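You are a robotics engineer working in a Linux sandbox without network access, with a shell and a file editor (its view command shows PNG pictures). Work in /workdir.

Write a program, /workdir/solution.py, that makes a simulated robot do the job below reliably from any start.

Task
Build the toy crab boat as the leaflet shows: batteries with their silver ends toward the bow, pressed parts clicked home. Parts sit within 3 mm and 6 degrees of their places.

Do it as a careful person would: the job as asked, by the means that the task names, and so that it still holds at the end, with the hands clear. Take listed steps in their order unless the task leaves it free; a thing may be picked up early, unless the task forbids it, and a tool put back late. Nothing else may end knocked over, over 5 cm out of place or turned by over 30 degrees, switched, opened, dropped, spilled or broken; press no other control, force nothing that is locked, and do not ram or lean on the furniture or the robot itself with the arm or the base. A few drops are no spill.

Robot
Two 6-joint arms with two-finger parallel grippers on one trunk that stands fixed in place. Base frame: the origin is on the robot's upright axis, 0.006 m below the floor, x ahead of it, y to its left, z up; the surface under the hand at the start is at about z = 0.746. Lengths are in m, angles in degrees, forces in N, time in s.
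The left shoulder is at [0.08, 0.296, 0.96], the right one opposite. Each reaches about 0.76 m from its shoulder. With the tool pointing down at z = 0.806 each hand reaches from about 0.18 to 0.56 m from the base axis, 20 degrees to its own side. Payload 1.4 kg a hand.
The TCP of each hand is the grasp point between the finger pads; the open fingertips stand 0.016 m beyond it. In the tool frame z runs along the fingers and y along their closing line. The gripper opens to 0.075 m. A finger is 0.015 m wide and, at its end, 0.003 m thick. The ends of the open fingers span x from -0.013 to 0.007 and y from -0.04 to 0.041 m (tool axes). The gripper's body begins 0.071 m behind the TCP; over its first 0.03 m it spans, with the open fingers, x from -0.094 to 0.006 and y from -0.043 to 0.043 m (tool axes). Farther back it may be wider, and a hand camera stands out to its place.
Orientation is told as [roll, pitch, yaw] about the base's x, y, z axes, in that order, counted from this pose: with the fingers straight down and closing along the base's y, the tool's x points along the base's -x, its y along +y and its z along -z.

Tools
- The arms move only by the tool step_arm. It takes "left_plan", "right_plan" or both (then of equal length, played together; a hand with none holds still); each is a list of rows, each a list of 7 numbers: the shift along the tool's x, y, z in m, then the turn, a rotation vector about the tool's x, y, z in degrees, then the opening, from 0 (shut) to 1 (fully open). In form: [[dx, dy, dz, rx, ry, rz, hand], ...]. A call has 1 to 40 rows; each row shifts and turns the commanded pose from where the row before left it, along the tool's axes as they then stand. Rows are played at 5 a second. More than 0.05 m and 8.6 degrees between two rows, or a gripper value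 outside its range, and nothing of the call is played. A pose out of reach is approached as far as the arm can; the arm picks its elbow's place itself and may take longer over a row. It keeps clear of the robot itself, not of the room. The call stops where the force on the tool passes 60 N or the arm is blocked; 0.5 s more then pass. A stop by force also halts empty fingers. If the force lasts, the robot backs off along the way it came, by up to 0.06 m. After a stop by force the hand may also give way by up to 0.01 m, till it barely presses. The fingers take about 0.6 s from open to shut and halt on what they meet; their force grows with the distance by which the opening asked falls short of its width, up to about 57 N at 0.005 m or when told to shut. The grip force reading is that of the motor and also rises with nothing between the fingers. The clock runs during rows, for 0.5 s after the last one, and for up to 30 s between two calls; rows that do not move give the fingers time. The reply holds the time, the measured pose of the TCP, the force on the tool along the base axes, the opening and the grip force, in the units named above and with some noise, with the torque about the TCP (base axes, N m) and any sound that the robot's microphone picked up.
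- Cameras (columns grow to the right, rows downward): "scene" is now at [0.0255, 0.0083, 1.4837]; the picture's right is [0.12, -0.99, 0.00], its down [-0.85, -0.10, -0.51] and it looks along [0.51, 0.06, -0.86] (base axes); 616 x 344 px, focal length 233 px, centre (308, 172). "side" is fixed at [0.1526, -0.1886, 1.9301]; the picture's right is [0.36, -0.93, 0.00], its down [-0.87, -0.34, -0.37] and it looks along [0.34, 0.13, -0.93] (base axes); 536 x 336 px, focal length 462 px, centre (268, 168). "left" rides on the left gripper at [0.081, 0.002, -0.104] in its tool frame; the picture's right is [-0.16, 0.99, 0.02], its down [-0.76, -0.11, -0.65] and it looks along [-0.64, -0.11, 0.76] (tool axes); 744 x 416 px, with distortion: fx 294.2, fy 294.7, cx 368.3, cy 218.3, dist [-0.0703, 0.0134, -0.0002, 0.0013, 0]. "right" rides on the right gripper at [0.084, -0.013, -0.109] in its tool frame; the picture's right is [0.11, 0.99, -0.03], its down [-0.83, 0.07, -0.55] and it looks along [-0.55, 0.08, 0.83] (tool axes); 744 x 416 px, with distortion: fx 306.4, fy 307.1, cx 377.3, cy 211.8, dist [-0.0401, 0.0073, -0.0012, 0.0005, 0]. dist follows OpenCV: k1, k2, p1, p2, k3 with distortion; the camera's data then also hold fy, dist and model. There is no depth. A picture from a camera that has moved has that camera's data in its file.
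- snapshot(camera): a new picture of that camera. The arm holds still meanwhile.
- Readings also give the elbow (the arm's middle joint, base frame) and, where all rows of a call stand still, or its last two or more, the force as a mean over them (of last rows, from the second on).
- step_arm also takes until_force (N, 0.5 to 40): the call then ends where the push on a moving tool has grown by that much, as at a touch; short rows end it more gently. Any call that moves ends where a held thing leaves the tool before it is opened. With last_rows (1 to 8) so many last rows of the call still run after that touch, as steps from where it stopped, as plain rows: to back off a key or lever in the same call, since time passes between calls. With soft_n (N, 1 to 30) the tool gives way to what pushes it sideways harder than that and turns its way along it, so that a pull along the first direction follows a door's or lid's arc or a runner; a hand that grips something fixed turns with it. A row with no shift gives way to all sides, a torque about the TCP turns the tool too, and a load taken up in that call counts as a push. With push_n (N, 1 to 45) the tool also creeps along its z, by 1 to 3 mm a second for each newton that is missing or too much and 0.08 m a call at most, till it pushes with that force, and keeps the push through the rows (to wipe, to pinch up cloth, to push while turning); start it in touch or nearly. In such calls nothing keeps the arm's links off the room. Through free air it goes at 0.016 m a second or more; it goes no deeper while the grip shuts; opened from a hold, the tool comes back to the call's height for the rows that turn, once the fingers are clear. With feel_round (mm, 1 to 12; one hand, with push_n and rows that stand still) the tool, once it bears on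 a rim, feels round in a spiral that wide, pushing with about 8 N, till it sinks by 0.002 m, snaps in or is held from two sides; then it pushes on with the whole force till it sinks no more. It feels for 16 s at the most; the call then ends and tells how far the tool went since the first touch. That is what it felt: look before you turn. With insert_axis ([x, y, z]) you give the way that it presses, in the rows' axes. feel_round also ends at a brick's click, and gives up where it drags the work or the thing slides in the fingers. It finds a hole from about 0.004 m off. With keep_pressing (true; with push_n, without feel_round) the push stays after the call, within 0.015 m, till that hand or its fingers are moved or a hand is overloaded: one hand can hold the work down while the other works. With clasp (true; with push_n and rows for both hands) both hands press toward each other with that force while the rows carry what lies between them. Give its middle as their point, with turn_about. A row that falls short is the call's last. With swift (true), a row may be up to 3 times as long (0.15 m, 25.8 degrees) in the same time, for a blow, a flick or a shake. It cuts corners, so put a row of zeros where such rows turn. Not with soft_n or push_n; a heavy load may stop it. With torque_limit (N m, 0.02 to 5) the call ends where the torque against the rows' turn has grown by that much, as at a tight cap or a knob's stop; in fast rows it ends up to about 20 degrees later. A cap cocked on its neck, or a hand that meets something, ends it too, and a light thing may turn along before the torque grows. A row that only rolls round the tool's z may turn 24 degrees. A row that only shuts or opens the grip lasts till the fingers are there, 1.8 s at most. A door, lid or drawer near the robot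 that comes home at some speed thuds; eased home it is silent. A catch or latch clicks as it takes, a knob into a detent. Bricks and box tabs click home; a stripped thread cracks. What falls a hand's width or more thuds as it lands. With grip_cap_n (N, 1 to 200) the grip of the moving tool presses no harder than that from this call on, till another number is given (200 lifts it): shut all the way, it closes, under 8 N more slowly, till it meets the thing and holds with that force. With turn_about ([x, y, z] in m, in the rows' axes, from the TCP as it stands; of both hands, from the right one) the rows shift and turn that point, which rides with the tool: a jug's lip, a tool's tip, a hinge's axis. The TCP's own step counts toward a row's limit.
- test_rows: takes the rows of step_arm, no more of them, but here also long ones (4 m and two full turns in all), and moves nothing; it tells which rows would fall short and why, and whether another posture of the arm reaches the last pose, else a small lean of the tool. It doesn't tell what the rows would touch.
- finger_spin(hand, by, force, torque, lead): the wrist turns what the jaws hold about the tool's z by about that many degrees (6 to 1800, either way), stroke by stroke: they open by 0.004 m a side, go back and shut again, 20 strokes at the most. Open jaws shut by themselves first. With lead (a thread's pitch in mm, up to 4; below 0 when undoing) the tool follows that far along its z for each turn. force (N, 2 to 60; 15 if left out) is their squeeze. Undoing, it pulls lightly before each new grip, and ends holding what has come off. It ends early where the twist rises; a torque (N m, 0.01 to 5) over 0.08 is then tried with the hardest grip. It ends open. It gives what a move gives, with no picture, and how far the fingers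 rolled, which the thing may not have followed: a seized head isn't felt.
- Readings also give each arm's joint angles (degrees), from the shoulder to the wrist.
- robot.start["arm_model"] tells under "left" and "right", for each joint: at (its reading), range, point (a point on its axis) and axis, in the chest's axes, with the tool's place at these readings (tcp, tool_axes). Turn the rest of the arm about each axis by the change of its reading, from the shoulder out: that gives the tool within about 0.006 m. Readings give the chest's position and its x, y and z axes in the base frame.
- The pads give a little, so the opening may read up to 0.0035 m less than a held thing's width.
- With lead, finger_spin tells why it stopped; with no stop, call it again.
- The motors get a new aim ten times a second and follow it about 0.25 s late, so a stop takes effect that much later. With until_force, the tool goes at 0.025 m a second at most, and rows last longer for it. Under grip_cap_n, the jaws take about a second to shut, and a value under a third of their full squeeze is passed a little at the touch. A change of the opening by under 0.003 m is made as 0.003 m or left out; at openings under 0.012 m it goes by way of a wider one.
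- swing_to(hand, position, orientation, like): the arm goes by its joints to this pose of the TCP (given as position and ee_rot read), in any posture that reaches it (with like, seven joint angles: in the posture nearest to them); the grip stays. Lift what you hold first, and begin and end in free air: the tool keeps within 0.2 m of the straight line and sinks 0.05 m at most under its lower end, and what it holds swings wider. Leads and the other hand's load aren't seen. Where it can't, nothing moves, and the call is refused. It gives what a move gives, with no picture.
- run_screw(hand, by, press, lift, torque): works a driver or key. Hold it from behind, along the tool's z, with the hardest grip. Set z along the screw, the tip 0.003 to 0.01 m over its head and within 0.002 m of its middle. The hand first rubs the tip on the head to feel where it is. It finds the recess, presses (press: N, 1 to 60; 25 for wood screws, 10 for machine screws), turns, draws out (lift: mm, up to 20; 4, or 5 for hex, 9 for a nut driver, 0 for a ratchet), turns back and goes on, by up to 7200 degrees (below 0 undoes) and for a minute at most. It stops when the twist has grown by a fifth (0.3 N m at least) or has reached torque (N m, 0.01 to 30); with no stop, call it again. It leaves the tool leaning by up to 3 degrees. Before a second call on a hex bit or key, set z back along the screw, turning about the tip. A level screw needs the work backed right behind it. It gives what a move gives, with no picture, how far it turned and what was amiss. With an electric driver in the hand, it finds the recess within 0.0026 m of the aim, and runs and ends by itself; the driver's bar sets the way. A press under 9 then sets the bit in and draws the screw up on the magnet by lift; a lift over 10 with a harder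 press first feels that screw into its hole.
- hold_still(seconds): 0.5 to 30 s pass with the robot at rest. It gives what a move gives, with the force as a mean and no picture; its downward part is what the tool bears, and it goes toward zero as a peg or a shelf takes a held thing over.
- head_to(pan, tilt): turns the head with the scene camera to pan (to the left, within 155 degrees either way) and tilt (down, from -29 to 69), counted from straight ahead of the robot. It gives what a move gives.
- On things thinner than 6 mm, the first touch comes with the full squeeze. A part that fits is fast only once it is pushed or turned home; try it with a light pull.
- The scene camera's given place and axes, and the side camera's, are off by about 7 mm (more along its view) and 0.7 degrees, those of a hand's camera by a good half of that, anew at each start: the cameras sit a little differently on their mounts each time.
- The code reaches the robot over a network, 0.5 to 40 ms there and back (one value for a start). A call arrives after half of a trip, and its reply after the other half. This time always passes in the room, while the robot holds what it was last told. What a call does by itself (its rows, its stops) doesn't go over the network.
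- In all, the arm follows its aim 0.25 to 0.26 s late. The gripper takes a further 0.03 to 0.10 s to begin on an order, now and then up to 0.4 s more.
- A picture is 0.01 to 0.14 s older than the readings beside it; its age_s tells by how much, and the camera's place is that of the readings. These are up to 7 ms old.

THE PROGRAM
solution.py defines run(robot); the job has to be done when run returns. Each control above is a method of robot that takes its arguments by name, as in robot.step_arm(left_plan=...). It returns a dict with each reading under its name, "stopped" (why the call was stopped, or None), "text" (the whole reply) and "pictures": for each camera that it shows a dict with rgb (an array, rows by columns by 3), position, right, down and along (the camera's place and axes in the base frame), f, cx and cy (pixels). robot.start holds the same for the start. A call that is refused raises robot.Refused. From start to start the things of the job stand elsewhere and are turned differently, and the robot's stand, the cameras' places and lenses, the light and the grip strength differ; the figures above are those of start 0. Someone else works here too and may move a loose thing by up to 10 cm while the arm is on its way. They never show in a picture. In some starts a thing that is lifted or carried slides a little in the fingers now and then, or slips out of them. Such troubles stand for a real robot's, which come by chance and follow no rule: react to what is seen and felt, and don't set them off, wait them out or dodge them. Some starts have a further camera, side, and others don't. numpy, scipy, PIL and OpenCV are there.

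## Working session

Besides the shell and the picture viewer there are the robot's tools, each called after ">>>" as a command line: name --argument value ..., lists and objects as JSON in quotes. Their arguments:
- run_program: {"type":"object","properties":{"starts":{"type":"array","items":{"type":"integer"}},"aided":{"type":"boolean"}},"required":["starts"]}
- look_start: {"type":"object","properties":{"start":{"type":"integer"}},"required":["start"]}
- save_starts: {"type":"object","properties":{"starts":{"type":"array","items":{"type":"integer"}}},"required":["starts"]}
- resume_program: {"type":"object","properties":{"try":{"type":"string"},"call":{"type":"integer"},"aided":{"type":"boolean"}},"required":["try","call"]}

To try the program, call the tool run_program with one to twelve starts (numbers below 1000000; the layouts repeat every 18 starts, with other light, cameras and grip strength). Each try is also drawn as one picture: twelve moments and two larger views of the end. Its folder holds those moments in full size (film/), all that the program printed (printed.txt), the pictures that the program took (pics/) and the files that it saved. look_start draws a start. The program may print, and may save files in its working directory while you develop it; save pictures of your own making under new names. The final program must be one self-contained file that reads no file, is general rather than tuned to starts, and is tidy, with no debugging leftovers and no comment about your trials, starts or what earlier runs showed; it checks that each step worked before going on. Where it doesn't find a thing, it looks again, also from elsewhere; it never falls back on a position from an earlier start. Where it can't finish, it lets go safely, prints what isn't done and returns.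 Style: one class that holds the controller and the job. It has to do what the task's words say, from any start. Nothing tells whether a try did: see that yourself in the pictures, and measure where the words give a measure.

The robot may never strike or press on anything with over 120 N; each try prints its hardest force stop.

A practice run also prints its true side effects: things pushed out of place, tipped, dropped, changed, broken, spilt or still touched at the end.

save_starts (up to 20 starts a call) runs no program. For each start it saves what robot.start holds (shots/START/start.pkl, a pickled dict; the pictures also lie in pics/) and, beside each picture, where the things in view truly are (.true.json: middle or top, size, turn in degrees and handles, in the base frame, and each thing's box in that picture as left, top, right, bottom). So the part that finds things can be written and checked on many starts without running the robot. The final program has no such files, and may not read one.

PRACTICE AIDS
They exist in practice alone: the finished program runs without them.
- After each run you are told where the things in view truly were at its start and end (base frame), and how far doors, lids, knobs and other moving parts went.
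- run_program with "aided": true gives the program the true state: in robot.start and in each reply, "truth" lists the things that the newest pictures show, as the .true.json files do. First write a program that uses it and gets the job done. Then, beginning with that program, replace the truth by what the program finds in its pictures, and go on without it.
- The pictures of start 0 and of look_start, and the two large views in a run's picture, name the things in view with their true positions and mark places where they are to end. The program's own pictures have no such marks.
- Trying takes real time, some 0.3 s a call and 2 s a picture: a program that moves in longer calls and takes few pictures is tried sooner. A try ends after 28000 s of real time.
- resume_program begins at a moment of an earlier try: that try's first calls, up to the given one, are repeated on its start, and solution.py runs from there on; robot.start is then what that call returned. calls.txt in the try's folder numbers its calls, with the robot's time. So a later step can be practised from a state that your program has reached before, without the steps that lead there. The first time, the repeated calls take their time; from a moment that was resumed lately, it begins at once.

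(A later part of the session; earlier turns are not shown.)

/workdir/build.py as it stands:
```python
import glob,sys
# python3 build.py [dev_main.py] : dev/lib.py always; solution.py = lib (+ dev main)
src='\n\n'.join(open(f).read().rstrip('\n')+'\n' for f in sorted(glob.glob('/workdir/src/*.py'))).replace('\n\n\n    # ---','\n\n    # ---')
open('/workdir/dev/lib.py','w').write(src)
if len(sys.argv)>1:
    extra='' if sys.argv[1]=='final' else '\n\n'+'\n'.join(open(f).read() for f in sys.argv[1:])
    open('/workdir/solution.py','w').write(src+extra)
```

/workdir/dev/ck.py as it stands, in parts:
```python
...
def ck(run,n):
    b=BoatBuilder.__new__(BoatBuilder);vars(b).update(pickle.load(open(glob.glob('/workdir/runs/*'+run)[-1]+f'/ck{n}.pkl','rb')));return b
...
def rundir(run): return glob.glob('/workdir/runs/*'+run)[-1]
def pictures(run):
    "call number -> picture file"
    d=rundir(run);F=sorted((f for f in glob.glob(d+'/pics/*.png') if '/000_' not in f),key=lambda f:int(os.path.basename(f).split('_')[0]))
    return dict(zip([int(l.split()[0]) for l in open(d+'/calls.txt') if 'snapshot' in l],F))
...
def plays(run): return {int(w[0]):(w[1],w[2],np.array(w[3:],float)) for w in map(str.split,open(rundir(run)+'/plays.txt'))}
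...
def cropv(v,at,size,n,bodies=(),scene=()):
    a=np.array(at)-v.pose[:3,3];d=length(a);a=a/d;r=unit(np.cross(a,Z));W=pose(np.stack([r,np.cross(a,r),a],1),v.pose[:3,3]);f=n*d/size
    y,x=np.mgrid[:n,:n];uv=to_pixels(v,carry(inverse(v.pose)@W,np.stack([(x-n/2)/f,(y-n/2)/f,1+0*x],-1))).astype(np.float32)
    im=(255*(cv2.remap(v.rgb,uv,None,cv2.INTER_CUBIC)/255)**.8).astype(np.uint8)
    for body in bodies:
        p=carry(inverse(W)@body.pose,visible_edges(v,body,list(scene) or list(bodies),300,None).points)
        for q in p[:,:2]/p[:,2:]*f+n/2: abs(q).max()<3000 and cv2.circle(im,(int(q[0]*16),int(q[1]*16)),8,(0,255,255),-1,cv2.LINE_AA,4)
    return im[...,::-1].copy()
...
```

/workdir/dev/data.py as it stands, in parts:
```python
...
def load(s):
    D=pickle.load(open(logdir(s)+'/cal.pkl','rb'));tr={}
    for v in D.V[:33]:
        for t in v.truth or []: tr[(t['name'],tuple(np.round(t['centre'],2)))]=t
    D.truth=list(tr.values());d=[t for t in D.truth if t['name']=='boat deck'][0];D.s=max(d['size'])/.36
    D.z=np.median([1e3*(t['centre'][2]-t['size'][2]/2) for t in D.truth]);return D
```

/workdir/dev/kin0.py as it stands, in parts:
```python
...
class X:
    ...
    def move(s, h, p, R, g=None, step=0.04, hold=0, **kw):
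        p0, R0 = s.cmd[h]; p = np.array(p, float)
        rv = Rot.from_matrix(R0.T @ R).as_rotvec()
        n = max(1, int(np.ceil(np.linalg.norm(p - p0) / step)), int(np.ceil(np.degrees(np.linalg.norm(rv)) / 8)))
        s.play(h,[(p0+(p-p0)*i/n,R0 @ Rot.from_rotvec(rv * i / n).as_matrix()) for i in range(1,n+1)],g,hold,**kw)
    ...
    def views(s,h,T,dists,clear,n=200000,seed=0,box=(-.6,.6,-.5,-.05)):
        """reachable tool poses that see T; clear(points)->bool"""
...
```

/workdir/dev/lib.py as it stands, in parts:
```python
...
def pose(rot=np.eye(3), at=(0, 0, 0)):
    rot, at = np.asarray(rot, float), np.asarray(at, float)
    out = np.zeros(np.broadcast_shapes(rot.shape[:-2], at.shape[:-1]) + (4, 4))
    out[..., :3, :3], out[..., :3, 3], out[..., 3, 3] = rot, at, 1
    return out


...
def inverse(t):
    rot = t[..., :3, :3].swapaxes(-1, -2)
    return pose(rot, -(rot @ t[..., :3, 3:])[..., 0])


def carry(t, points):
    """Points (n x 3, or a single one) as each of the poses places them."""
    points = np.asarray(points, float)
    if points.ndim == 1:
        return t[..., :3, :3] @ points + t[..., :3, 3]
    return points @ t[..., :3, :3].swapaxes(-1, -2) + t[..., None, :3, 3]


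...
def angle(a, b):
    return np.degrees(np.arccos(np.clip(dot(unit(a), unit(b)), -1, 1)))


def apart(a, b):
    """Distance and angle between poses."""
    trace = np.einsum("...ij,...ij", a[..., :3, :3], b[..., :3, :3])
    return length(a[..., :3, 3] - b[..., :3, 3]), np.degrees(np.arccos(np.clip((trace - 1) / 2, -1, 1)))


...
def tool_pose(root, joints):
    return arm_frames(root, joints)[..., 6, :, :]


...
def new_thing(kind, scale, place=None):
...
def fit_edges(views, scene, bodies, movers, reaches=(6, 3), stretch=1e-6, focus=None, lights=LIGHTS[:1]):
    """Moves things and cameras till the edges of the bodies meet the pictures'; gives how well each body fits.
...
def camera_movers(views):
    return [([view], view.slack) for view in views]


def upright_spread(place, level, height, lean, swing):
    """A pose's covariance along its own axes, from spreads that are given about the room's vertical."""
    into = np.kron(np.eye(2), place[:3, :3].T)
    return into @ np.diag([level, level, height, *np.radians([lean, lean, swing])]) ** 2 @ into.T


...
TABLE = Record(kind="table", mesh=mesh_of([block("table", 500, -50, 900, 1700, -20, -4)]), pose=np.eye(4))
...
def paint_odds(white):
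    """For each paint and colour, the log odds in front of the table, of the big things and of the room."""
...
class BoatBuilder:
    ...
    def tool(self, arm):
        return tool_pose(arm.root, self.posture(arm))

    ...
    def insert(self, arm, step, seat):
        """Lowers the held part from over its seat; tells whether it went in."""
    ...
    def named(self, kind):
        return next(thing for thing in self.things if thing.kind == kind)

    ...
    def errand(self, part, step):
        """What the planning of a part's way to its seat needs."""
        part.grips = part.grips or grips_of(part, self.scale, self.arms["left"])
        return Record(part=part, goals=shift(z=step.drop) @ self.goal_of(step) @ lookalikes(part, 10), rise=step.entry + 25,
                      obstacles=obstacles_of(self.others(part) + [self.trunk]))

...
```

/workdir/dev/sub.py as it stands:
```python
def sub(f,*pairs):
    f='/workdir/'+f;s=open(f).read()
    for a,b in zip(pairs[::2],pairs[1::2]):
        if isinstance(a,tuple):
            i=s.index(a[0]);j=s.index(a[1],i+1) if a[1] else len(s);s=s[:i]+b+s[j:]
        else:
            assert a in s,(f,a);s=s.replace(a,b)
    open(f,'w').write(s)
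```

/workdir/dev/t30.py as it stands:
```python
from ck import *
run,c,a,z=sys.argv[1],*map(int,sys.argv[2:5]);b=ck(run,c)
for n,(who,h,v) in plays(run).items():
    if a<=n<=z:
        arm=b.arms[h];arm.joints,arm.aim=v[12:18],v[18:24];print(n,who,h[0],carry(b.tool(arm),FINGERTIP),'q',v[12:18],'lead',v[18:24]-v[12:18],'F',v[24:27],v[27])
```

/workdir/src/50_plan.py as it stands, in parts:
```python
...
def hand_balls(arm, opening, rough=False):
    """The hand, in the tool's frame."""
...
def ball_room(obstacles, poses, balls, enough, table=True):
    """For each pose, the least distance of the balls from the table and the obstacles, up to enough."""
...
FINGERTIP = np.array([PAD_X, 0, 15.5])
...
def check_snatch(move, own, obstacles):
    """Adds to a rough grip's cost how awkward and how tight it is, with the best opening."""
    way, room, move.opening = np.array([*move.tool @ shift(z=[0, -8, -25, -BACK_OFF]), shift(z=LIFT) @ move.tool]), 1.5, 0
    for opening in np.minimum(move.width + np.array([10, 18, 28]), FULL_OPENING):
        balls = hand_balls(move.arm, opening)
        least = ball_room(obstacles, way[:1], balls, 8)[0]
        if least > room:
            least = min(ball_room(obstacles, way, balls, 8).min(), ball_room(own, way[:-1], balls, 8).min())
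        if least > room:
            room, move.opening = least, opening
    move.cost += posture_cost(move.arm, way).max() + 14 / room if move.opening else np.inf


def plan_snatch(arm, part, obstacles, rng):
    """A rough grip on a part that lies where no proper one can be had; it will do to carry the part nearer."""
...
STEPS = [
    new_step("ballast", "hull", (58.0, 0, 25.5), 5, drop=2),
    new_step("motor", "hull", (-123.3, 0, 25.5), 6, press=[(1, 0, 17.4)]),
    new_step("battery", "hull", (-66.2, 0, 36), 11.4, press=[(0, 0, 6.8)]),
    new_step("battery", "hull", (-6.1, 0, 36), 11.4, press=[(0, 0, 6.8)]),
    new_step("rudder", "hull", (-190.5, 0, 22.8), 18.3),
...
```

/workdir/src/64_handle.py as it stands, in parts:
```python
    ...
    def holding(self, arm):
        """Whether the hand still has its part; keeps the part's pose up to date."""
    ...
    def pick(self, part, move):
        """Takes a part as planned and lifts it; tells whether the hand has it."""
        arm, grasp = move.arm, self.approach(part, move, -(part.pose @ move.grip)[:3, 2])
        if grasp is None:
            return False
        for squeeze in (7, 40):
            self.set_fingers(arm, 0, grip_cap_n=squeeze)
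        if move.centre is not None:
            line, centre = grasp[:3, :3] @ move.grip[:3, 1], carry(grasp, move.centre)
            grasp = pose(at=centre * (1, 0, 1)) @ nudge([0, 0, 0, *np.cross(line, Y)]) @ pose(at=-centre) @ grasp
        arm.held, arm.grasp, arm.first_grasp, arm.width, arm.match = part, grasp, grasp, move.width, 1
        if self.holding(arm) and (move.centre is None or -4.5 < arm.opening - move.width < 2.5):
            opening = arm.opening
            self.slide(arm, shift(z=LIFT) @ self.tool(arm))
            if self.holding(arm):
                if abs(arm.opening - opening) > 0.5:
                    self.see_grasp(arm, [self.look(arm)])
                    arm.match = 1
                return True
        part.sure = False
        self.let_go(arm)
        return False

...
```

View /workdir/dev/v.png

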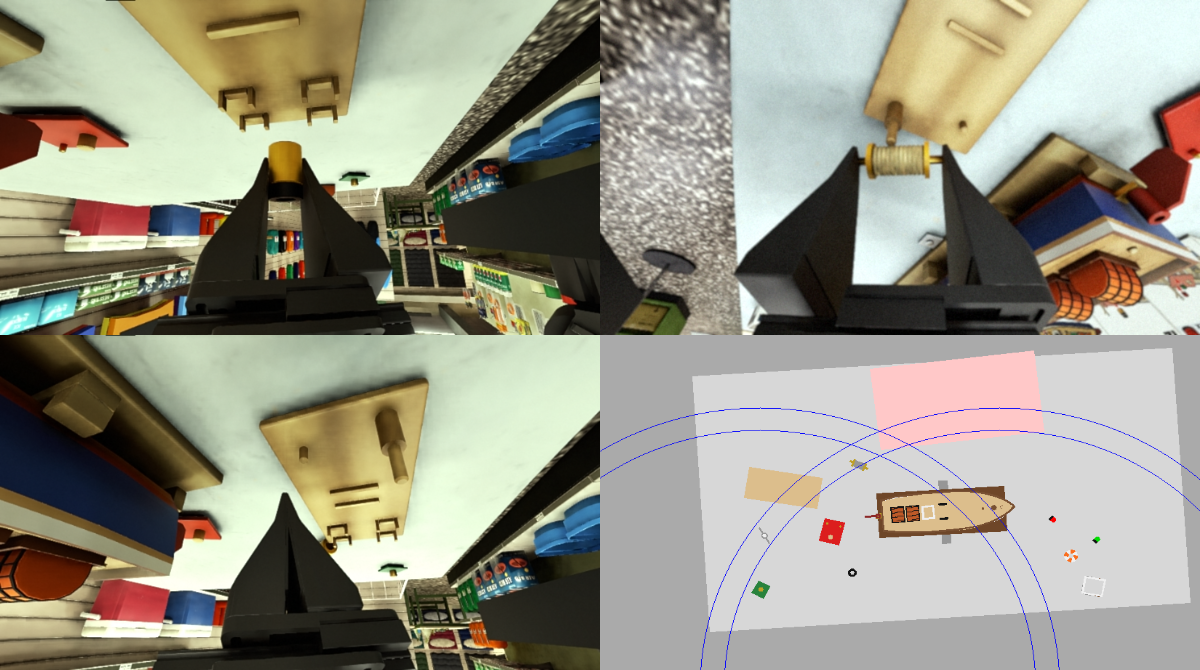

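```bash
cd /workdir/dev && ls ../runs/049_start44/pics | head -5; python3 - <<'E'
from ck import *
f=sorted(glob.glob('../runs/049_start44/film/*'));print(f[:3])
a=cv2.imread('../runs/049_start44/pics/000_scene.png');cv2.imwrite('v.png',cv2.resize(a[60:300,100:540],None,fx=2.6,fy=2.6,interpolation=cv2.INTER_CUBIC))
E
sed -n '/^def rack_shape/,/^def /p' ../src/35_shapes.py; grep -n '"rack"\|"stand"' ../src/*.py | cut -c1-170
```

```text
000_left.json
000_left.png
000_right.json
000_right.png
000_scene.json
['../runs/049_start44/film/00_0s.png', '../runs/049_start44/film/01_53s.png', '../runs/049_start44/film/02_135s.png']
def rack_shape():
    top, out = 6.2, 25.1
    post = shift(78.7, -24.6)
    return [block("wood", 0, 0, 200, 90, 0, top), rod("wood", 2.4, top, 15.7, shift(75.2, 25.1)),
            rod("wood", 5.4, top, 32.6, post), rod("wood", 3.3, top, 50, post),
            *[solid for x in (-82.3, -48.3) for y in (-out, out) for solid in (
                block("wood", x, y, 6, 15, top, 9), *[block("wood", x, y + d, 6, 3, top, 17.9) for d in (-9, 9)])],
            *[block("wood", x, 0, 3.8, 36.1, top, 9.2) for x in (-2.4, 20.4)]]


def ballast_shape():
../src/35_shapes.py:164:    "rack": design(rack_shape()),
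../src/45_find.py:5:BIG = ("hull on slipway", "hull", "slipway", "deck", "rack")
../src/45_find.py:302:    on_rack = np.array([body.kind == "rack" for body in scene] + [False])[owners]
../src/63_survey.py:62:        for kinds, stretch in ((["hull on slipway", "hull", "slipway"], 0.06), (["deck"] * 2, 0.02), (["rack"] * 2, 1e-6)):
../src/63_survey.py:69:                return thing.kind == "rack"
```

View /workdir/dev/v.png

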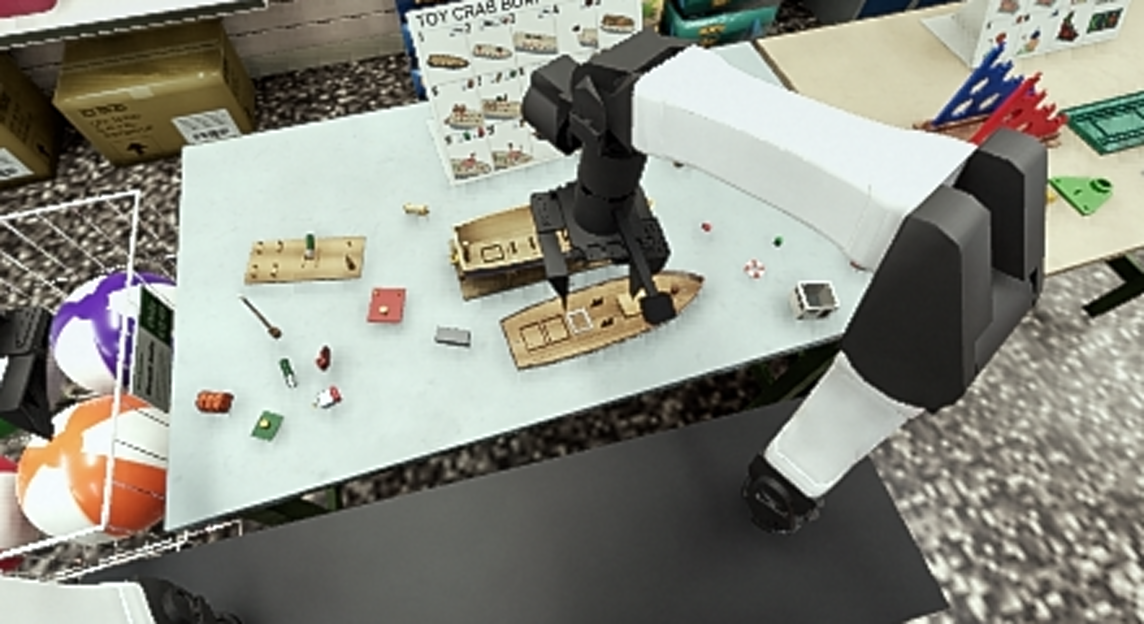

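```bash
cd /workdir && sed -n 40,96p src/63_survey.py | cut -c1-170; sed -n '/^def find_thing/,/^def /p;/^def best_mimic/,/^def /p' src/45_find.py | cut -c1-170
```

```text
        back = inverse(plane)
        for one in views + [body for view in views for body in view.robot] + self.scene() + [self.trunk]:
            one.pose = back @ one.pose
        for arm in self.arms.values():
            arm.root = back @ arm.root

    def find_table(self, views, marks):
        """Finds the table's height, colour and outline, and the leaflet that stands on it."""
        plane = plane_pose(marks[(abs(marks - (520, -50, 750)) < (230, 520, 45)).all(1)], 0.04)
        self.level_by(plane, views)
        for arm in self.arms.values():
            own = [view for view in views if view.hand == arm.hand]
            arm.white = table_white(own)
            arm.odds = paint_odds(arm.white)
            for view in own:
                view.white, view.odds = arm.white, arm.odds
        self.top = find_table_top(views)
        self.things = list(filter(None, [find_leaflet(carry(inverse(plane), marks), self.rng)]))

    def find_big_things(self, views):
        """Finds the hull on its slipway, the deck and the rack, and by them the kit's size; tells whether it did."""
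        self.scale = 1.0
        for kinds, stretch in ((["hull on slipway", "hull", "slipway"], 0.06), (["deck"] * 2, 0.02), (["rack"] * 2, 1e-6)):
            thing, scene = new_thing(kinds[0], self.scale), self.scene()
            for view in views:
                index_colours(view, self.top, scene)
            spots = open_spots(views, self.top, scene, self.top.min(0), (800, self.top[:, 1].max()), 12)
            found = find_thing(views, thing, spots, scene, thing.rests[:1], self.rng, stretch=stretch)
            if not found:
                return thing.kind == "rack"
            self.scale *= found.grown
            self.things += [new_thing(kind, self.scale, found.pose) for kind in kinds[1:]]
        feet = [carry(thing.pose, oblong(160, 60, 0)) for thing in self.things if thing.kind in BIG]
        self.level_by(plane_pose(np.vstack(feet), 0.5), views)
        return True

    def find_parts(self, views):
        """Finds the small parts, first as they mostly lie and then in any way; those that don't show have no pose."""
        scene = self.scene()
        parts = [new_thing(kind, self.scale) for kind in DESIGNS for step in STEPS if step.kind == kind != "deck"]
        self.things += parts
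        for view in views:
            index_colours(view, self.top, scene)
        spots = open_spots(views, self.top, scene, self.top.min(0), (850, self.top[:, 1].max()), 4)
        for thorough, part in itertools.product((False, True), parts):
            rests = part.rests if thorough else part.rests[:DESIGNS[part.kind].usual]
            found = part.pose is None and find_thing(views, part, spots, self.scene(), rests, self.rng, 8 + 16 * thorough)
            if found and (thorough or found.score > 0.45):
                part.pose, part.sure = found.pose, found.score > 0.45
                for view in views:
                    covered = silhouette(view, [part])
                    view.code[covered], view.grain[covered] = 3 * len(SHADES), 0
                filled = np.vstack([surface_points(part.mesh, 600)[0] * (share, share, 1) for share in (1, 0.6, 0.2)])
                spots = spots[cKDTree(carry(part.pose, filled) * (1, 1, 0.3)).query(spots)[0] > 6]
        feet = [corners[corners[:, 2].argmin()] for part in parts if part.sure for corners in [carry(part.pose, part.mesh.corners)]]
        feet += [carry(thing.pose, oblong(160, 60, 0))[::2] for thing in self.things if thing.kind in BIG]
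        self.level_by(plane_pose(np.vstack(feet), 0.45), views)
def best_mimic(views, thing, found, scene, lean):
    """Of the poses in which a thing has much the same outline, the one that fits best."""
    return max([found] + [fitted(views, thing, place, scene, lean) for place in found.pose @ thing.mimics],
               key=lambda one: one.score)


def find_thing(views, thing, spots, scene, rests, rng, count=8, lean=0, stretch=1e-6):
def find_thing(views, thing, spots, scene, rests, rng, count=8, lean=0, stretch=1e-6):
    """The best of a thing's likely poses, or None if none fits the pictures' edges."""
    big, best, merit = thing.kind in BIG, None, 0
    for place, rough in zip(*likely_poses(views, thing, spots, scene, rests, rng, count, lean)) if len(spots) else ():
        if rough <= 0 or merit > 0.72 * rough ** 0.2:
            break
        fit = fitted(views, thing, place, scene, lean, stretch)
        if fit.score * rough ** 0.2 > merit:
            best, merit = fit, fit.score * rough ** 0.2
    for swing in ((180, 0) if big else (0, 90, 180, 90, 15, -15)) if best else ():
        middle = pose(at=carry(best.pose, thing.mesh.middle))
        if big or best.score < 0.62:
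            fit = fitted(views, thing, middle @ turn(Z, swing) @ inverse(middle) @ best.pose, scene, lean, stretch)
            best = max(best, fit, key=lambda one: one.score)
    best = best and best_mimic(views, thing, best, scene, lean)
    return best if best and best.score > 0.33 else None


def open_spots(views, top, scene, low, high, step):
```

```bash
cd /workdir/dev && awk '($1>=209 && $1<=262)' ../runs/049_start44/log.txt | sed -E 's/ +/ /g; s/\[ /[/g' | cut -c1-150 | awk '!/refit/ || ++c[$1]<=1' | cut -d' ' -f1,2,5- ; python3 t30.py 049_start44 209 216 232 | cut -d' ' -f1,2,4-10,25- | cut -c1-110; python3 - <<'E'
from ck import *
P=pictures('049_start44');N=[n for n in P if 209<n<260];print(N)
ims=[cv2.resize(cv2.imread(P[n]),(600,335)) for n in N[:4]]
cv2.imwrite('v.png',np.vstack([np.hstack(ims[:2]),np.hstack(ims[2:])]))
E
```

```text
 209 refit [57 72] [86 434] mv [0.1 0.4 0. ] 1.1 c [-0.1 -0.6 -0.1] [-0.1 -0.4 -0. ]
 209 misfit [0. 0. 0. 0. 0. 0.] 
 209 ===== battery True
 209 ===== battery
 209 pick battery [606.6 233.9 12.8] up[0. -0. 1.] hd178 left c6 w13 S op41 tilt 33>33 to[367.9 -1.2 6.6]
 214 refit [68] [83] mv [-0.7 -0.3 0.1] 1.1 c
 221 picked True op 24.1 39.0
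 224 refit [11] [79] mv [-0.1 -0.1 0.2] 2.9 c
 224 slid True 14 [4.9 6.1]
 229 settle 4 4.2
 243 search 14 2 None
 243 locate True [368.5 0.3 20. ] up[-0. -0. 1.] hd-177
 243 pick battery [368.5 0.3 20. ] up[-0. -0. 1.] hd-177 right c11 w13 op29 tilt 11>10 to[525.5 -164.8 33.4]
 246 refit [43] [73] mv [-0.3 0.8 -0.1] 2.9 c
 253 settle 5 3.4
 259 settle 5 3.1
 262 picked True op 11.8 40.9
216 glide [607.  232.7  14.4] q [-6.9 -0.5  0.7] F [-4.5  0.3  1.1] 40.0
217 settle [607.2 233.2  14.6] q [-6.9 52.4  0.4] F [-2.9 -0.3  0.7] 40.0
218 settle [607.2 233.3  13.7] q [-6.9 52.4 0.7  0.7] F [ 2.3 -0.2  1. ] 40.0
219 set_fingers [607.2 233.   12.9] q [-6.9  0.7  0.6] F [2.5 0.4 1. ] 24.4
220 set_fingers [607.2 233.2  12.8] q [-6.8 52.4 0.8  0.6] F [-1.4 -0.3  0.9] 24.1
221 glide [602.5 234.   46.3] q [-6.8 0.7  0.6] F [-0.6  0.  -2.9] 24.1
222 glide [364.5   1.5  42.7] q -0.1 -0.7  1.2  0.6] F [-0.6  0.6  1.6] 24.1
225 glide [366.   -1.8  22.8] q  2.9  0.9 -2.6 -1.2 -0.5] F [-2.5  3.4  9.8] 24.1
226 settle [365.9  -1.9  22.6] q [-49.8 2.8  0.4 -2.2 -1.2  0.8] F [-3.9  4.1  8.2] 24.1
227 settle [366.3  -2.   22.3] q  2.9  0.4 -2.3 -1.2  0.9] F [-3.7  4.1  8.5] 24.1
228 settle [365.4  -3.   22.4] q 3.1  0.4 -2.3 -1.2  0.8] F [-3.7  5.4 10. ] 24.1
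229 settle [365.5  -3.2  22.2] q [-50.1  0.4 -2.5 -1.3  0.9] F [-2.9  5.8 10.3] 24.1
230 glide [365.4  -3.5  20.3] q [-50.  3.5  1.  -3.2 -1.2 -0.8] F [-4.3  4.4 12.3] 24.1
231 push [366.7  -3.2  21.7] q [-50.  0.2  0.1 -0.1 -0.1  0.1] F [-2.4  1.7  4. ] 24.1
232 set_fingers [366.8  -3.1  21.9] q [-50. 0.2  0.1 -0.1 -0.1  0.1] F [ 0.4 -1.   0.3] 29.2
[214, 224, 240, 243, 246]
```

View /workdir/dev/v.png

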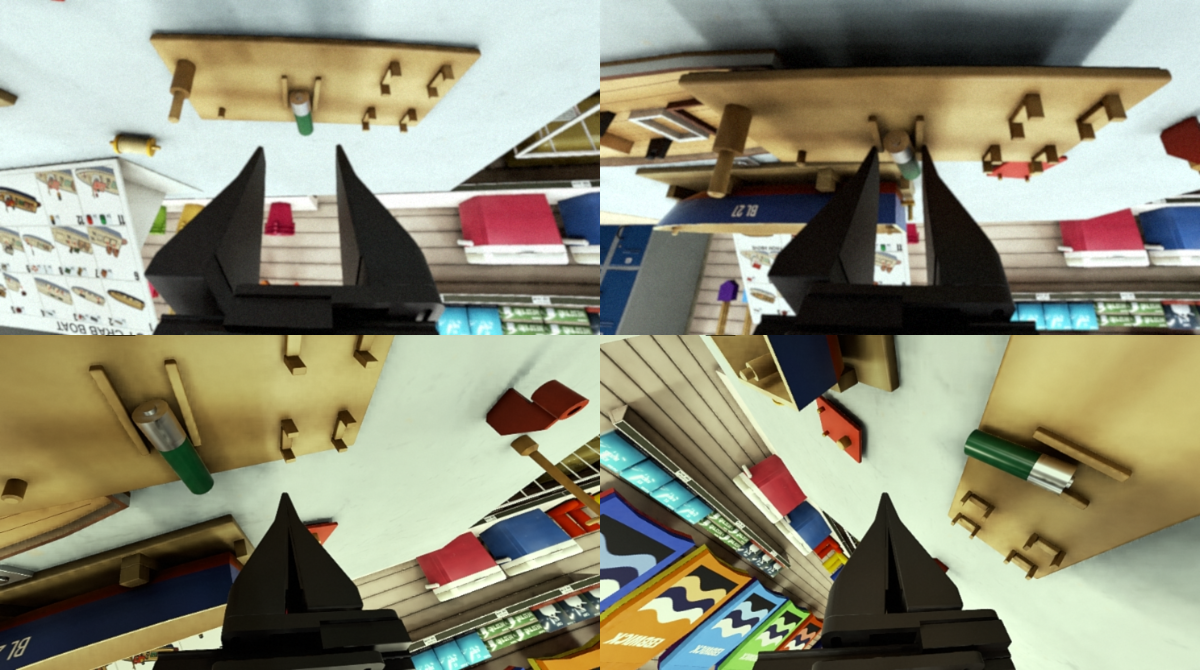

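```bash
cd /workdir; for r in runs/03[3-9]*_start* runs/04*_start*; do [ -f $r/log.txt ] && awk '/ pick /{s=($0~/ S op/);k=$5;match($0,/ w[0-9]+/);w=substr($0,RSTART+2,RLENGTH-2)} s&&/ picked True/{printf "%s:%d>%d ",substr(k,1,3),w,$7}' $r/log.txt; done; echo; for r in runs/03[3-9]*_start* runs/04*_start*; do [ -f $r/log.txt ] && awk -v r=${r:5} '/ pick /{k=$5;match($0,/ w[0-9]+( S)?/);w=substr($0,RSTART+2,RLENGTH-2);a=0} /noappr/{a=1} !a&&/ picked False/{printf "%s %s:%s>%d, ",r,substr(k,1,3),w,$7}' $r/log.txt; done | cut -c1-1200; cd dev; python3 - <<'E'
from ck import *
import lib
out=[]
for n in(214,243):
    R=pickle.load(open(rundir('049_start44')+f'/fit{n}.pkl','rb'))
    if n==214:
        T=[new_thing(k,R.scale,p) for k,p,*_ in R.things];rack=[t for t in T if t.kind=='rack'][0];bat=[t for t,x in zip(T,R.things) if x[2]][0]
        v=R.views[0];out=[cropv(v,bat.pose[:3,3],70,450),cropv(v,bat.pose[:3,3],70,450,[rack,bat])]
cv2.imwrite('v.png',np.hstack(out))
E
```

```text
gre:13>13 whe:5>2 mot:31>30 bat:15>11 dru:38>38 bat:15>13 bal:59>59 gre:18>18 gre:18>18 dru:43>42 bal:59>57 mas:7>6 mot:44>43 rin:33>32 gre:16>17 bat:14>13 whe:59>58 mas:7>6 mot:44>42 dru:40>35 gre:18>20 whe:60>58 bat:14>13 dru:19>17 mas:7>6 gre:19>18 bat:14>12 dru:19>18 mas:7>6 gre:19>18 bat:13>24 
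034_start18 whe:7 S>31, 034_start20 mot:25>48, 039_start34 roo:12>35, 040_start27 rud:44>67, 040_start27 dru:40 S>64, 041_start41 mot:25>49, 043_start45 mot:24>48, 045_start52 roo:12>35, 045_start52 roo:12>24, 045_start63 mot:44 S>67, 048_start40 gre:12>36, Traceback (most recent call last):
  File "<stdin>", line 5, in <module>
FileNotFoundError: [Errno 2] No such file or directory: '/workdir/runs/049_start44/fit243.pkl'
```

```bash
cd /workdir/dev; python3 - <<'E'
from ck import *
import lib
R=pickle.load(open(rundir('049_start44')+f'/fit214.pkl','rb'))
T=[new_thing(k,R.scale,p) for k,p,*_ in R.things];rack=[t for t in T if t.kind=='rack'][0];bat=[t for t,x in zip(T,R.things) if x[2]][0]
v=R.views[0];v.odds=paint_odds(v.white);f=fit_edges([v],[rack,bat,TABLE],[rack,bat],camera_movers([v])+[([bat],upright_spread(bat.pose,2,.7,.7,4))],(10,5,3));print(f.scores,(inverse(rack.pose)@bat.pose)[:3,3]/R.scale)
out=[cropv(v,bat.pose[:3,3],70,400,[rack,bat])]
P=pictures('049_start44');out+=[cv2.resize(cv2.imread(P[224])[120:240,315:435],(400,400),interpolation=cv2.INTER_CUBIC),cv2.resize(cv2.imread(P[240])[10:210,90:290],(400,400),interpolation=cv2.INTER_CUBIC)]
cv2.imwrite('v.png',np.hstack(out))
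E
```

```text
[0.4 0.5] [ 7.6 19.5 14. ]
```

View /workdir/dev/v.png

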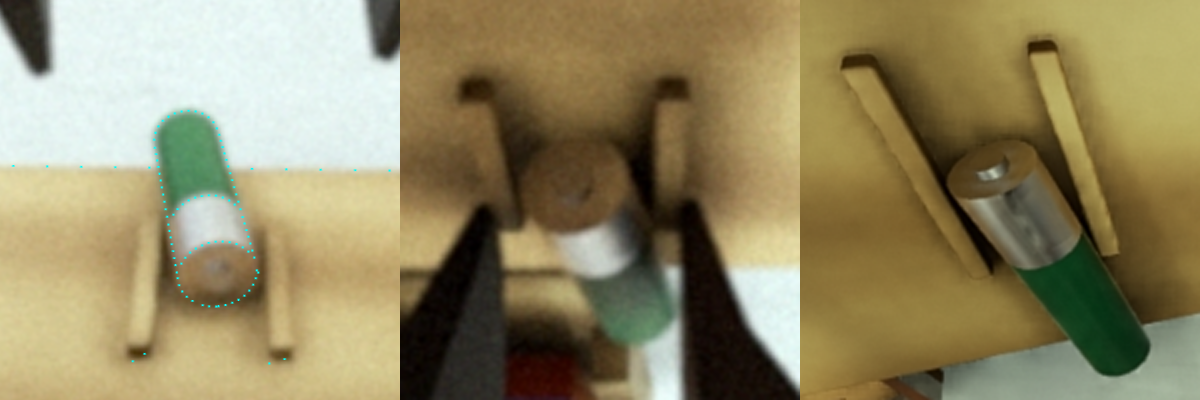

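```bash
cd /workdir && python3 - <<'E'
import sys;sys.path.insert(0,'dev')
from sub import sub
sub('src/50_plan.py','''        least = ball_room(obstacles, way[:1], balls, 8)[0]
        if least > room:
            least = min(ball_room(obstacles, way, balls, 8).min(), ball_room(own, way[:-1], balls, 8).min())
''','''        closing = np.vstack([hand_balls(move.arm, gap) for gap in np.linspace(move.width, opening, 5)])
        least = ball_room(obstacles, way[:1], closing, 8)[0]
        if least > room:
            least = min(least, ball_room(obstacles, way, balls, 8).min(), ball_room(own, way[:-1], balls, 8).min())
''')
E
python3 build.py; sed -n '/^def hand_balls/,/^def link_room/p' src/50_plan.py | head -60 | cut -c1-160; cd dev; cat > t31.py <<'E'
from ck import *
b=ck('049_start44',209);part=[t for t in b.things if t.kind=='battery' and not t.fitted][0];step=STEPS[3];e=b.errand(part,step)
for i in range(4):
    t=time.time();m=plan_snatch(b.arms['left'],part,e.obstacles,b.rng)
    print(m and (round(m.cost,1),m.width,m.opening,carry(inverse(b.named('rack').pose)@m.tool,FINGERTIP)/b.scale,angle(m.tool[:3,2],-Z)),time.time()-t)
E
python3 t31.py
```

```text
def hand_balls(arm, opening, rough=False):
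    """The hand, in the tool's frame."""
    finger = FINGER_BALLS + (0, opening / 2, 0, 0)
    if rough:
        finger = np.vstack([finger[finger[:, 3] < 5][::4] + (0, 0, 0, 1), finger[finger[:, 3] >= 5]])
    finger = np.vstack([finger, [(x, opening / 2 + 16, -66, 10) for x in (-84, -57, -31, -4)]])
    return np.vstack([finger, finger * (1, -1, 1, 1), PALM_BALLS, np.r_[carry(arm.mount, (0, 0, -14)), 16]])


def table_room(poses, balls):
    """For each pose, the height of the lowest ball over the table, which the fingertips may touch."""
    return (poses[:, 2, :3] @ balls[:, :3].T + poses[:, 2, 3:] - balls[:, 3] + 2 * (balls[:, 3] < 2)).min(1)


def ball_room(obstacles, poses, balls, enough, table=True):
    """For each pose, the least distance of the balls from the table and the obstacles, up to enough."""
    centres, radii = carry(poses, balls[:, :3]), balls[:, 3]
    room = np.minimum(table_room(poses, balls) if table else np.full(len(poses), np.inf), enough)
    for low, high in ((25, 60), (5, 25), (0, 5)):
        sized, free = (radii > low) & (radii <= high), room > 0
        if sized.any() and free.any():
            far = obstacles[low > 0].query(centres[free][:, sized], distance_upper_bound=radii[sized].max() + enough)[0]
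            room[free] = np.minimum(room[free], (far - radii[sized]).min(-1))
    return room


def link_room(arm, obstacles, tools, enough):
(np.float64(6.5), np.float64(12.587249341377435), np.float64(22.587249341377436), array([ 5.2, 31.2, 15.1]), np.float64(49.92322710450456)) 14.550395250320435
(np.float64(6.5), np.float64(12.566524995307983), np.float64(22.566524995307983), array([ 5.1, 33.3, 14.9]), np.float64(48.84103765593655)) 14.29102635383606
(np.float64(6.8), np.float64(12.57683916158108), np.float64(22.57683916158108), array([ 5.5, 29.5, 13.8]), np.float64(35.62014630233204)) 14.540122032165527
(np.float64(6.8), np.float64(12.573077122495881), np.float64(22.57307712249588), array([ 5.5, 29.9, 13.2]), np.float64(28.774739794743674)) 13.967191696166992
```

```bash
cd /workdir && python3 - <<'E'
import sys;sys.path.insert(0,'dev')
from sub import sub
sub('src/64_handle.py','''        if self.holding(arm) and (move.centre is None or -4.5 < arm.opening - move.width < 2.5):
''','''        least, most = (-np.inf, 5) if move.centre is None else (-4.5, 2.5)
        if self.holding(arm) and least < arm.opening - move.width < most:
''')
E
grep -h -B0 "blocked" runs/049_start39/log.txt | sed -E 's/ +/ /g' | cut -c1-170; cd dev; cat > t32.py <<'E'
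from ck import *
for run in sys.argv[1:]:
  for d in sorted(glob.glob(f'/workdir/runs/{run}*')):
    PL=plays(d[14:]);stops=[int(l.split()[0]) for l in open(d+'/log.txt') if 'blocked' in l];top=None
    for n,(who,h,v) in PL.items():
        far,tn=apart(tool_pose(np.eye(4),v[12:18]),tool_pose(np.eye(4),v[18:24]))
        if who=='push' and (n+1 in stops or far>185): print(d[14:],n,'STOP' if n+1 in stops else 'ok','q',v[12:18],'lead',v[18:24]-v[12:18],'%.0f %.0f'%(far,tn),v[24:27])
E
python3 t32.py 04
```

```text
1015 1871 1969 ! stopped in row 5 (right hand): the arm was blocked; the commanded pose is now the measured one
--
1131 2070 2351 ! stopped in row 5 (right hand): the arm was blocked; the commanded pose is now the measured one
043_start45 1837 ok q [27.7 64.6 39.9 61.4 28.6 59.4] lead [ 1.9 16.2  7.5  6.1 -6.5 -0.4] 205 31 [-2.4 -6.2 39.5]
045_start52 1366 ok q [-44.8  59.9  51.7  12.9 -10.   -7.5] lead [-0.1  8.9  5.  15.2  2.1  0. ] 189 29 [-1.3  1.8 17.6]
048_start39 1014 STOP q [ 20.   50.8  52.7  61.    2.5 101.9] lead [-0.1 12.   6.7  9.8  4.1 -1.1] 171 29 [-2.2 -0.7 29.7]
048_start40 894 ok q [29.2 56.  52.1 56.5  2.5 96.7] lead [-0.8 14.6  7.6  7.5  4.  -1.5] 200 30 [-9.1 -2.4 36.5]
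049_start39 912 ok q [ 27.1  41.6  81.8  21.  -41.7 -42.8] lead [-0.8 11.3  6.9 16.8 13.3 -0.1] 201 37 [-3.3  0.7 30.3]
049_start39 1014 STOP q [ 35.2  50.   71.6  54.1 -44.   97.7] lead [-1.6 10.4  5.7  4.1 26.1  1.1] 177 33 [-3.   1.4 29.7]
049_start39 1130 STOP q [ 22.4  34.3  86.1  28.4 -18.8 -27.2] lead [-0.4 13.   8.3 15.9  7.  -0.6] 203 38 [-3.8 -1.1 35.9]
```

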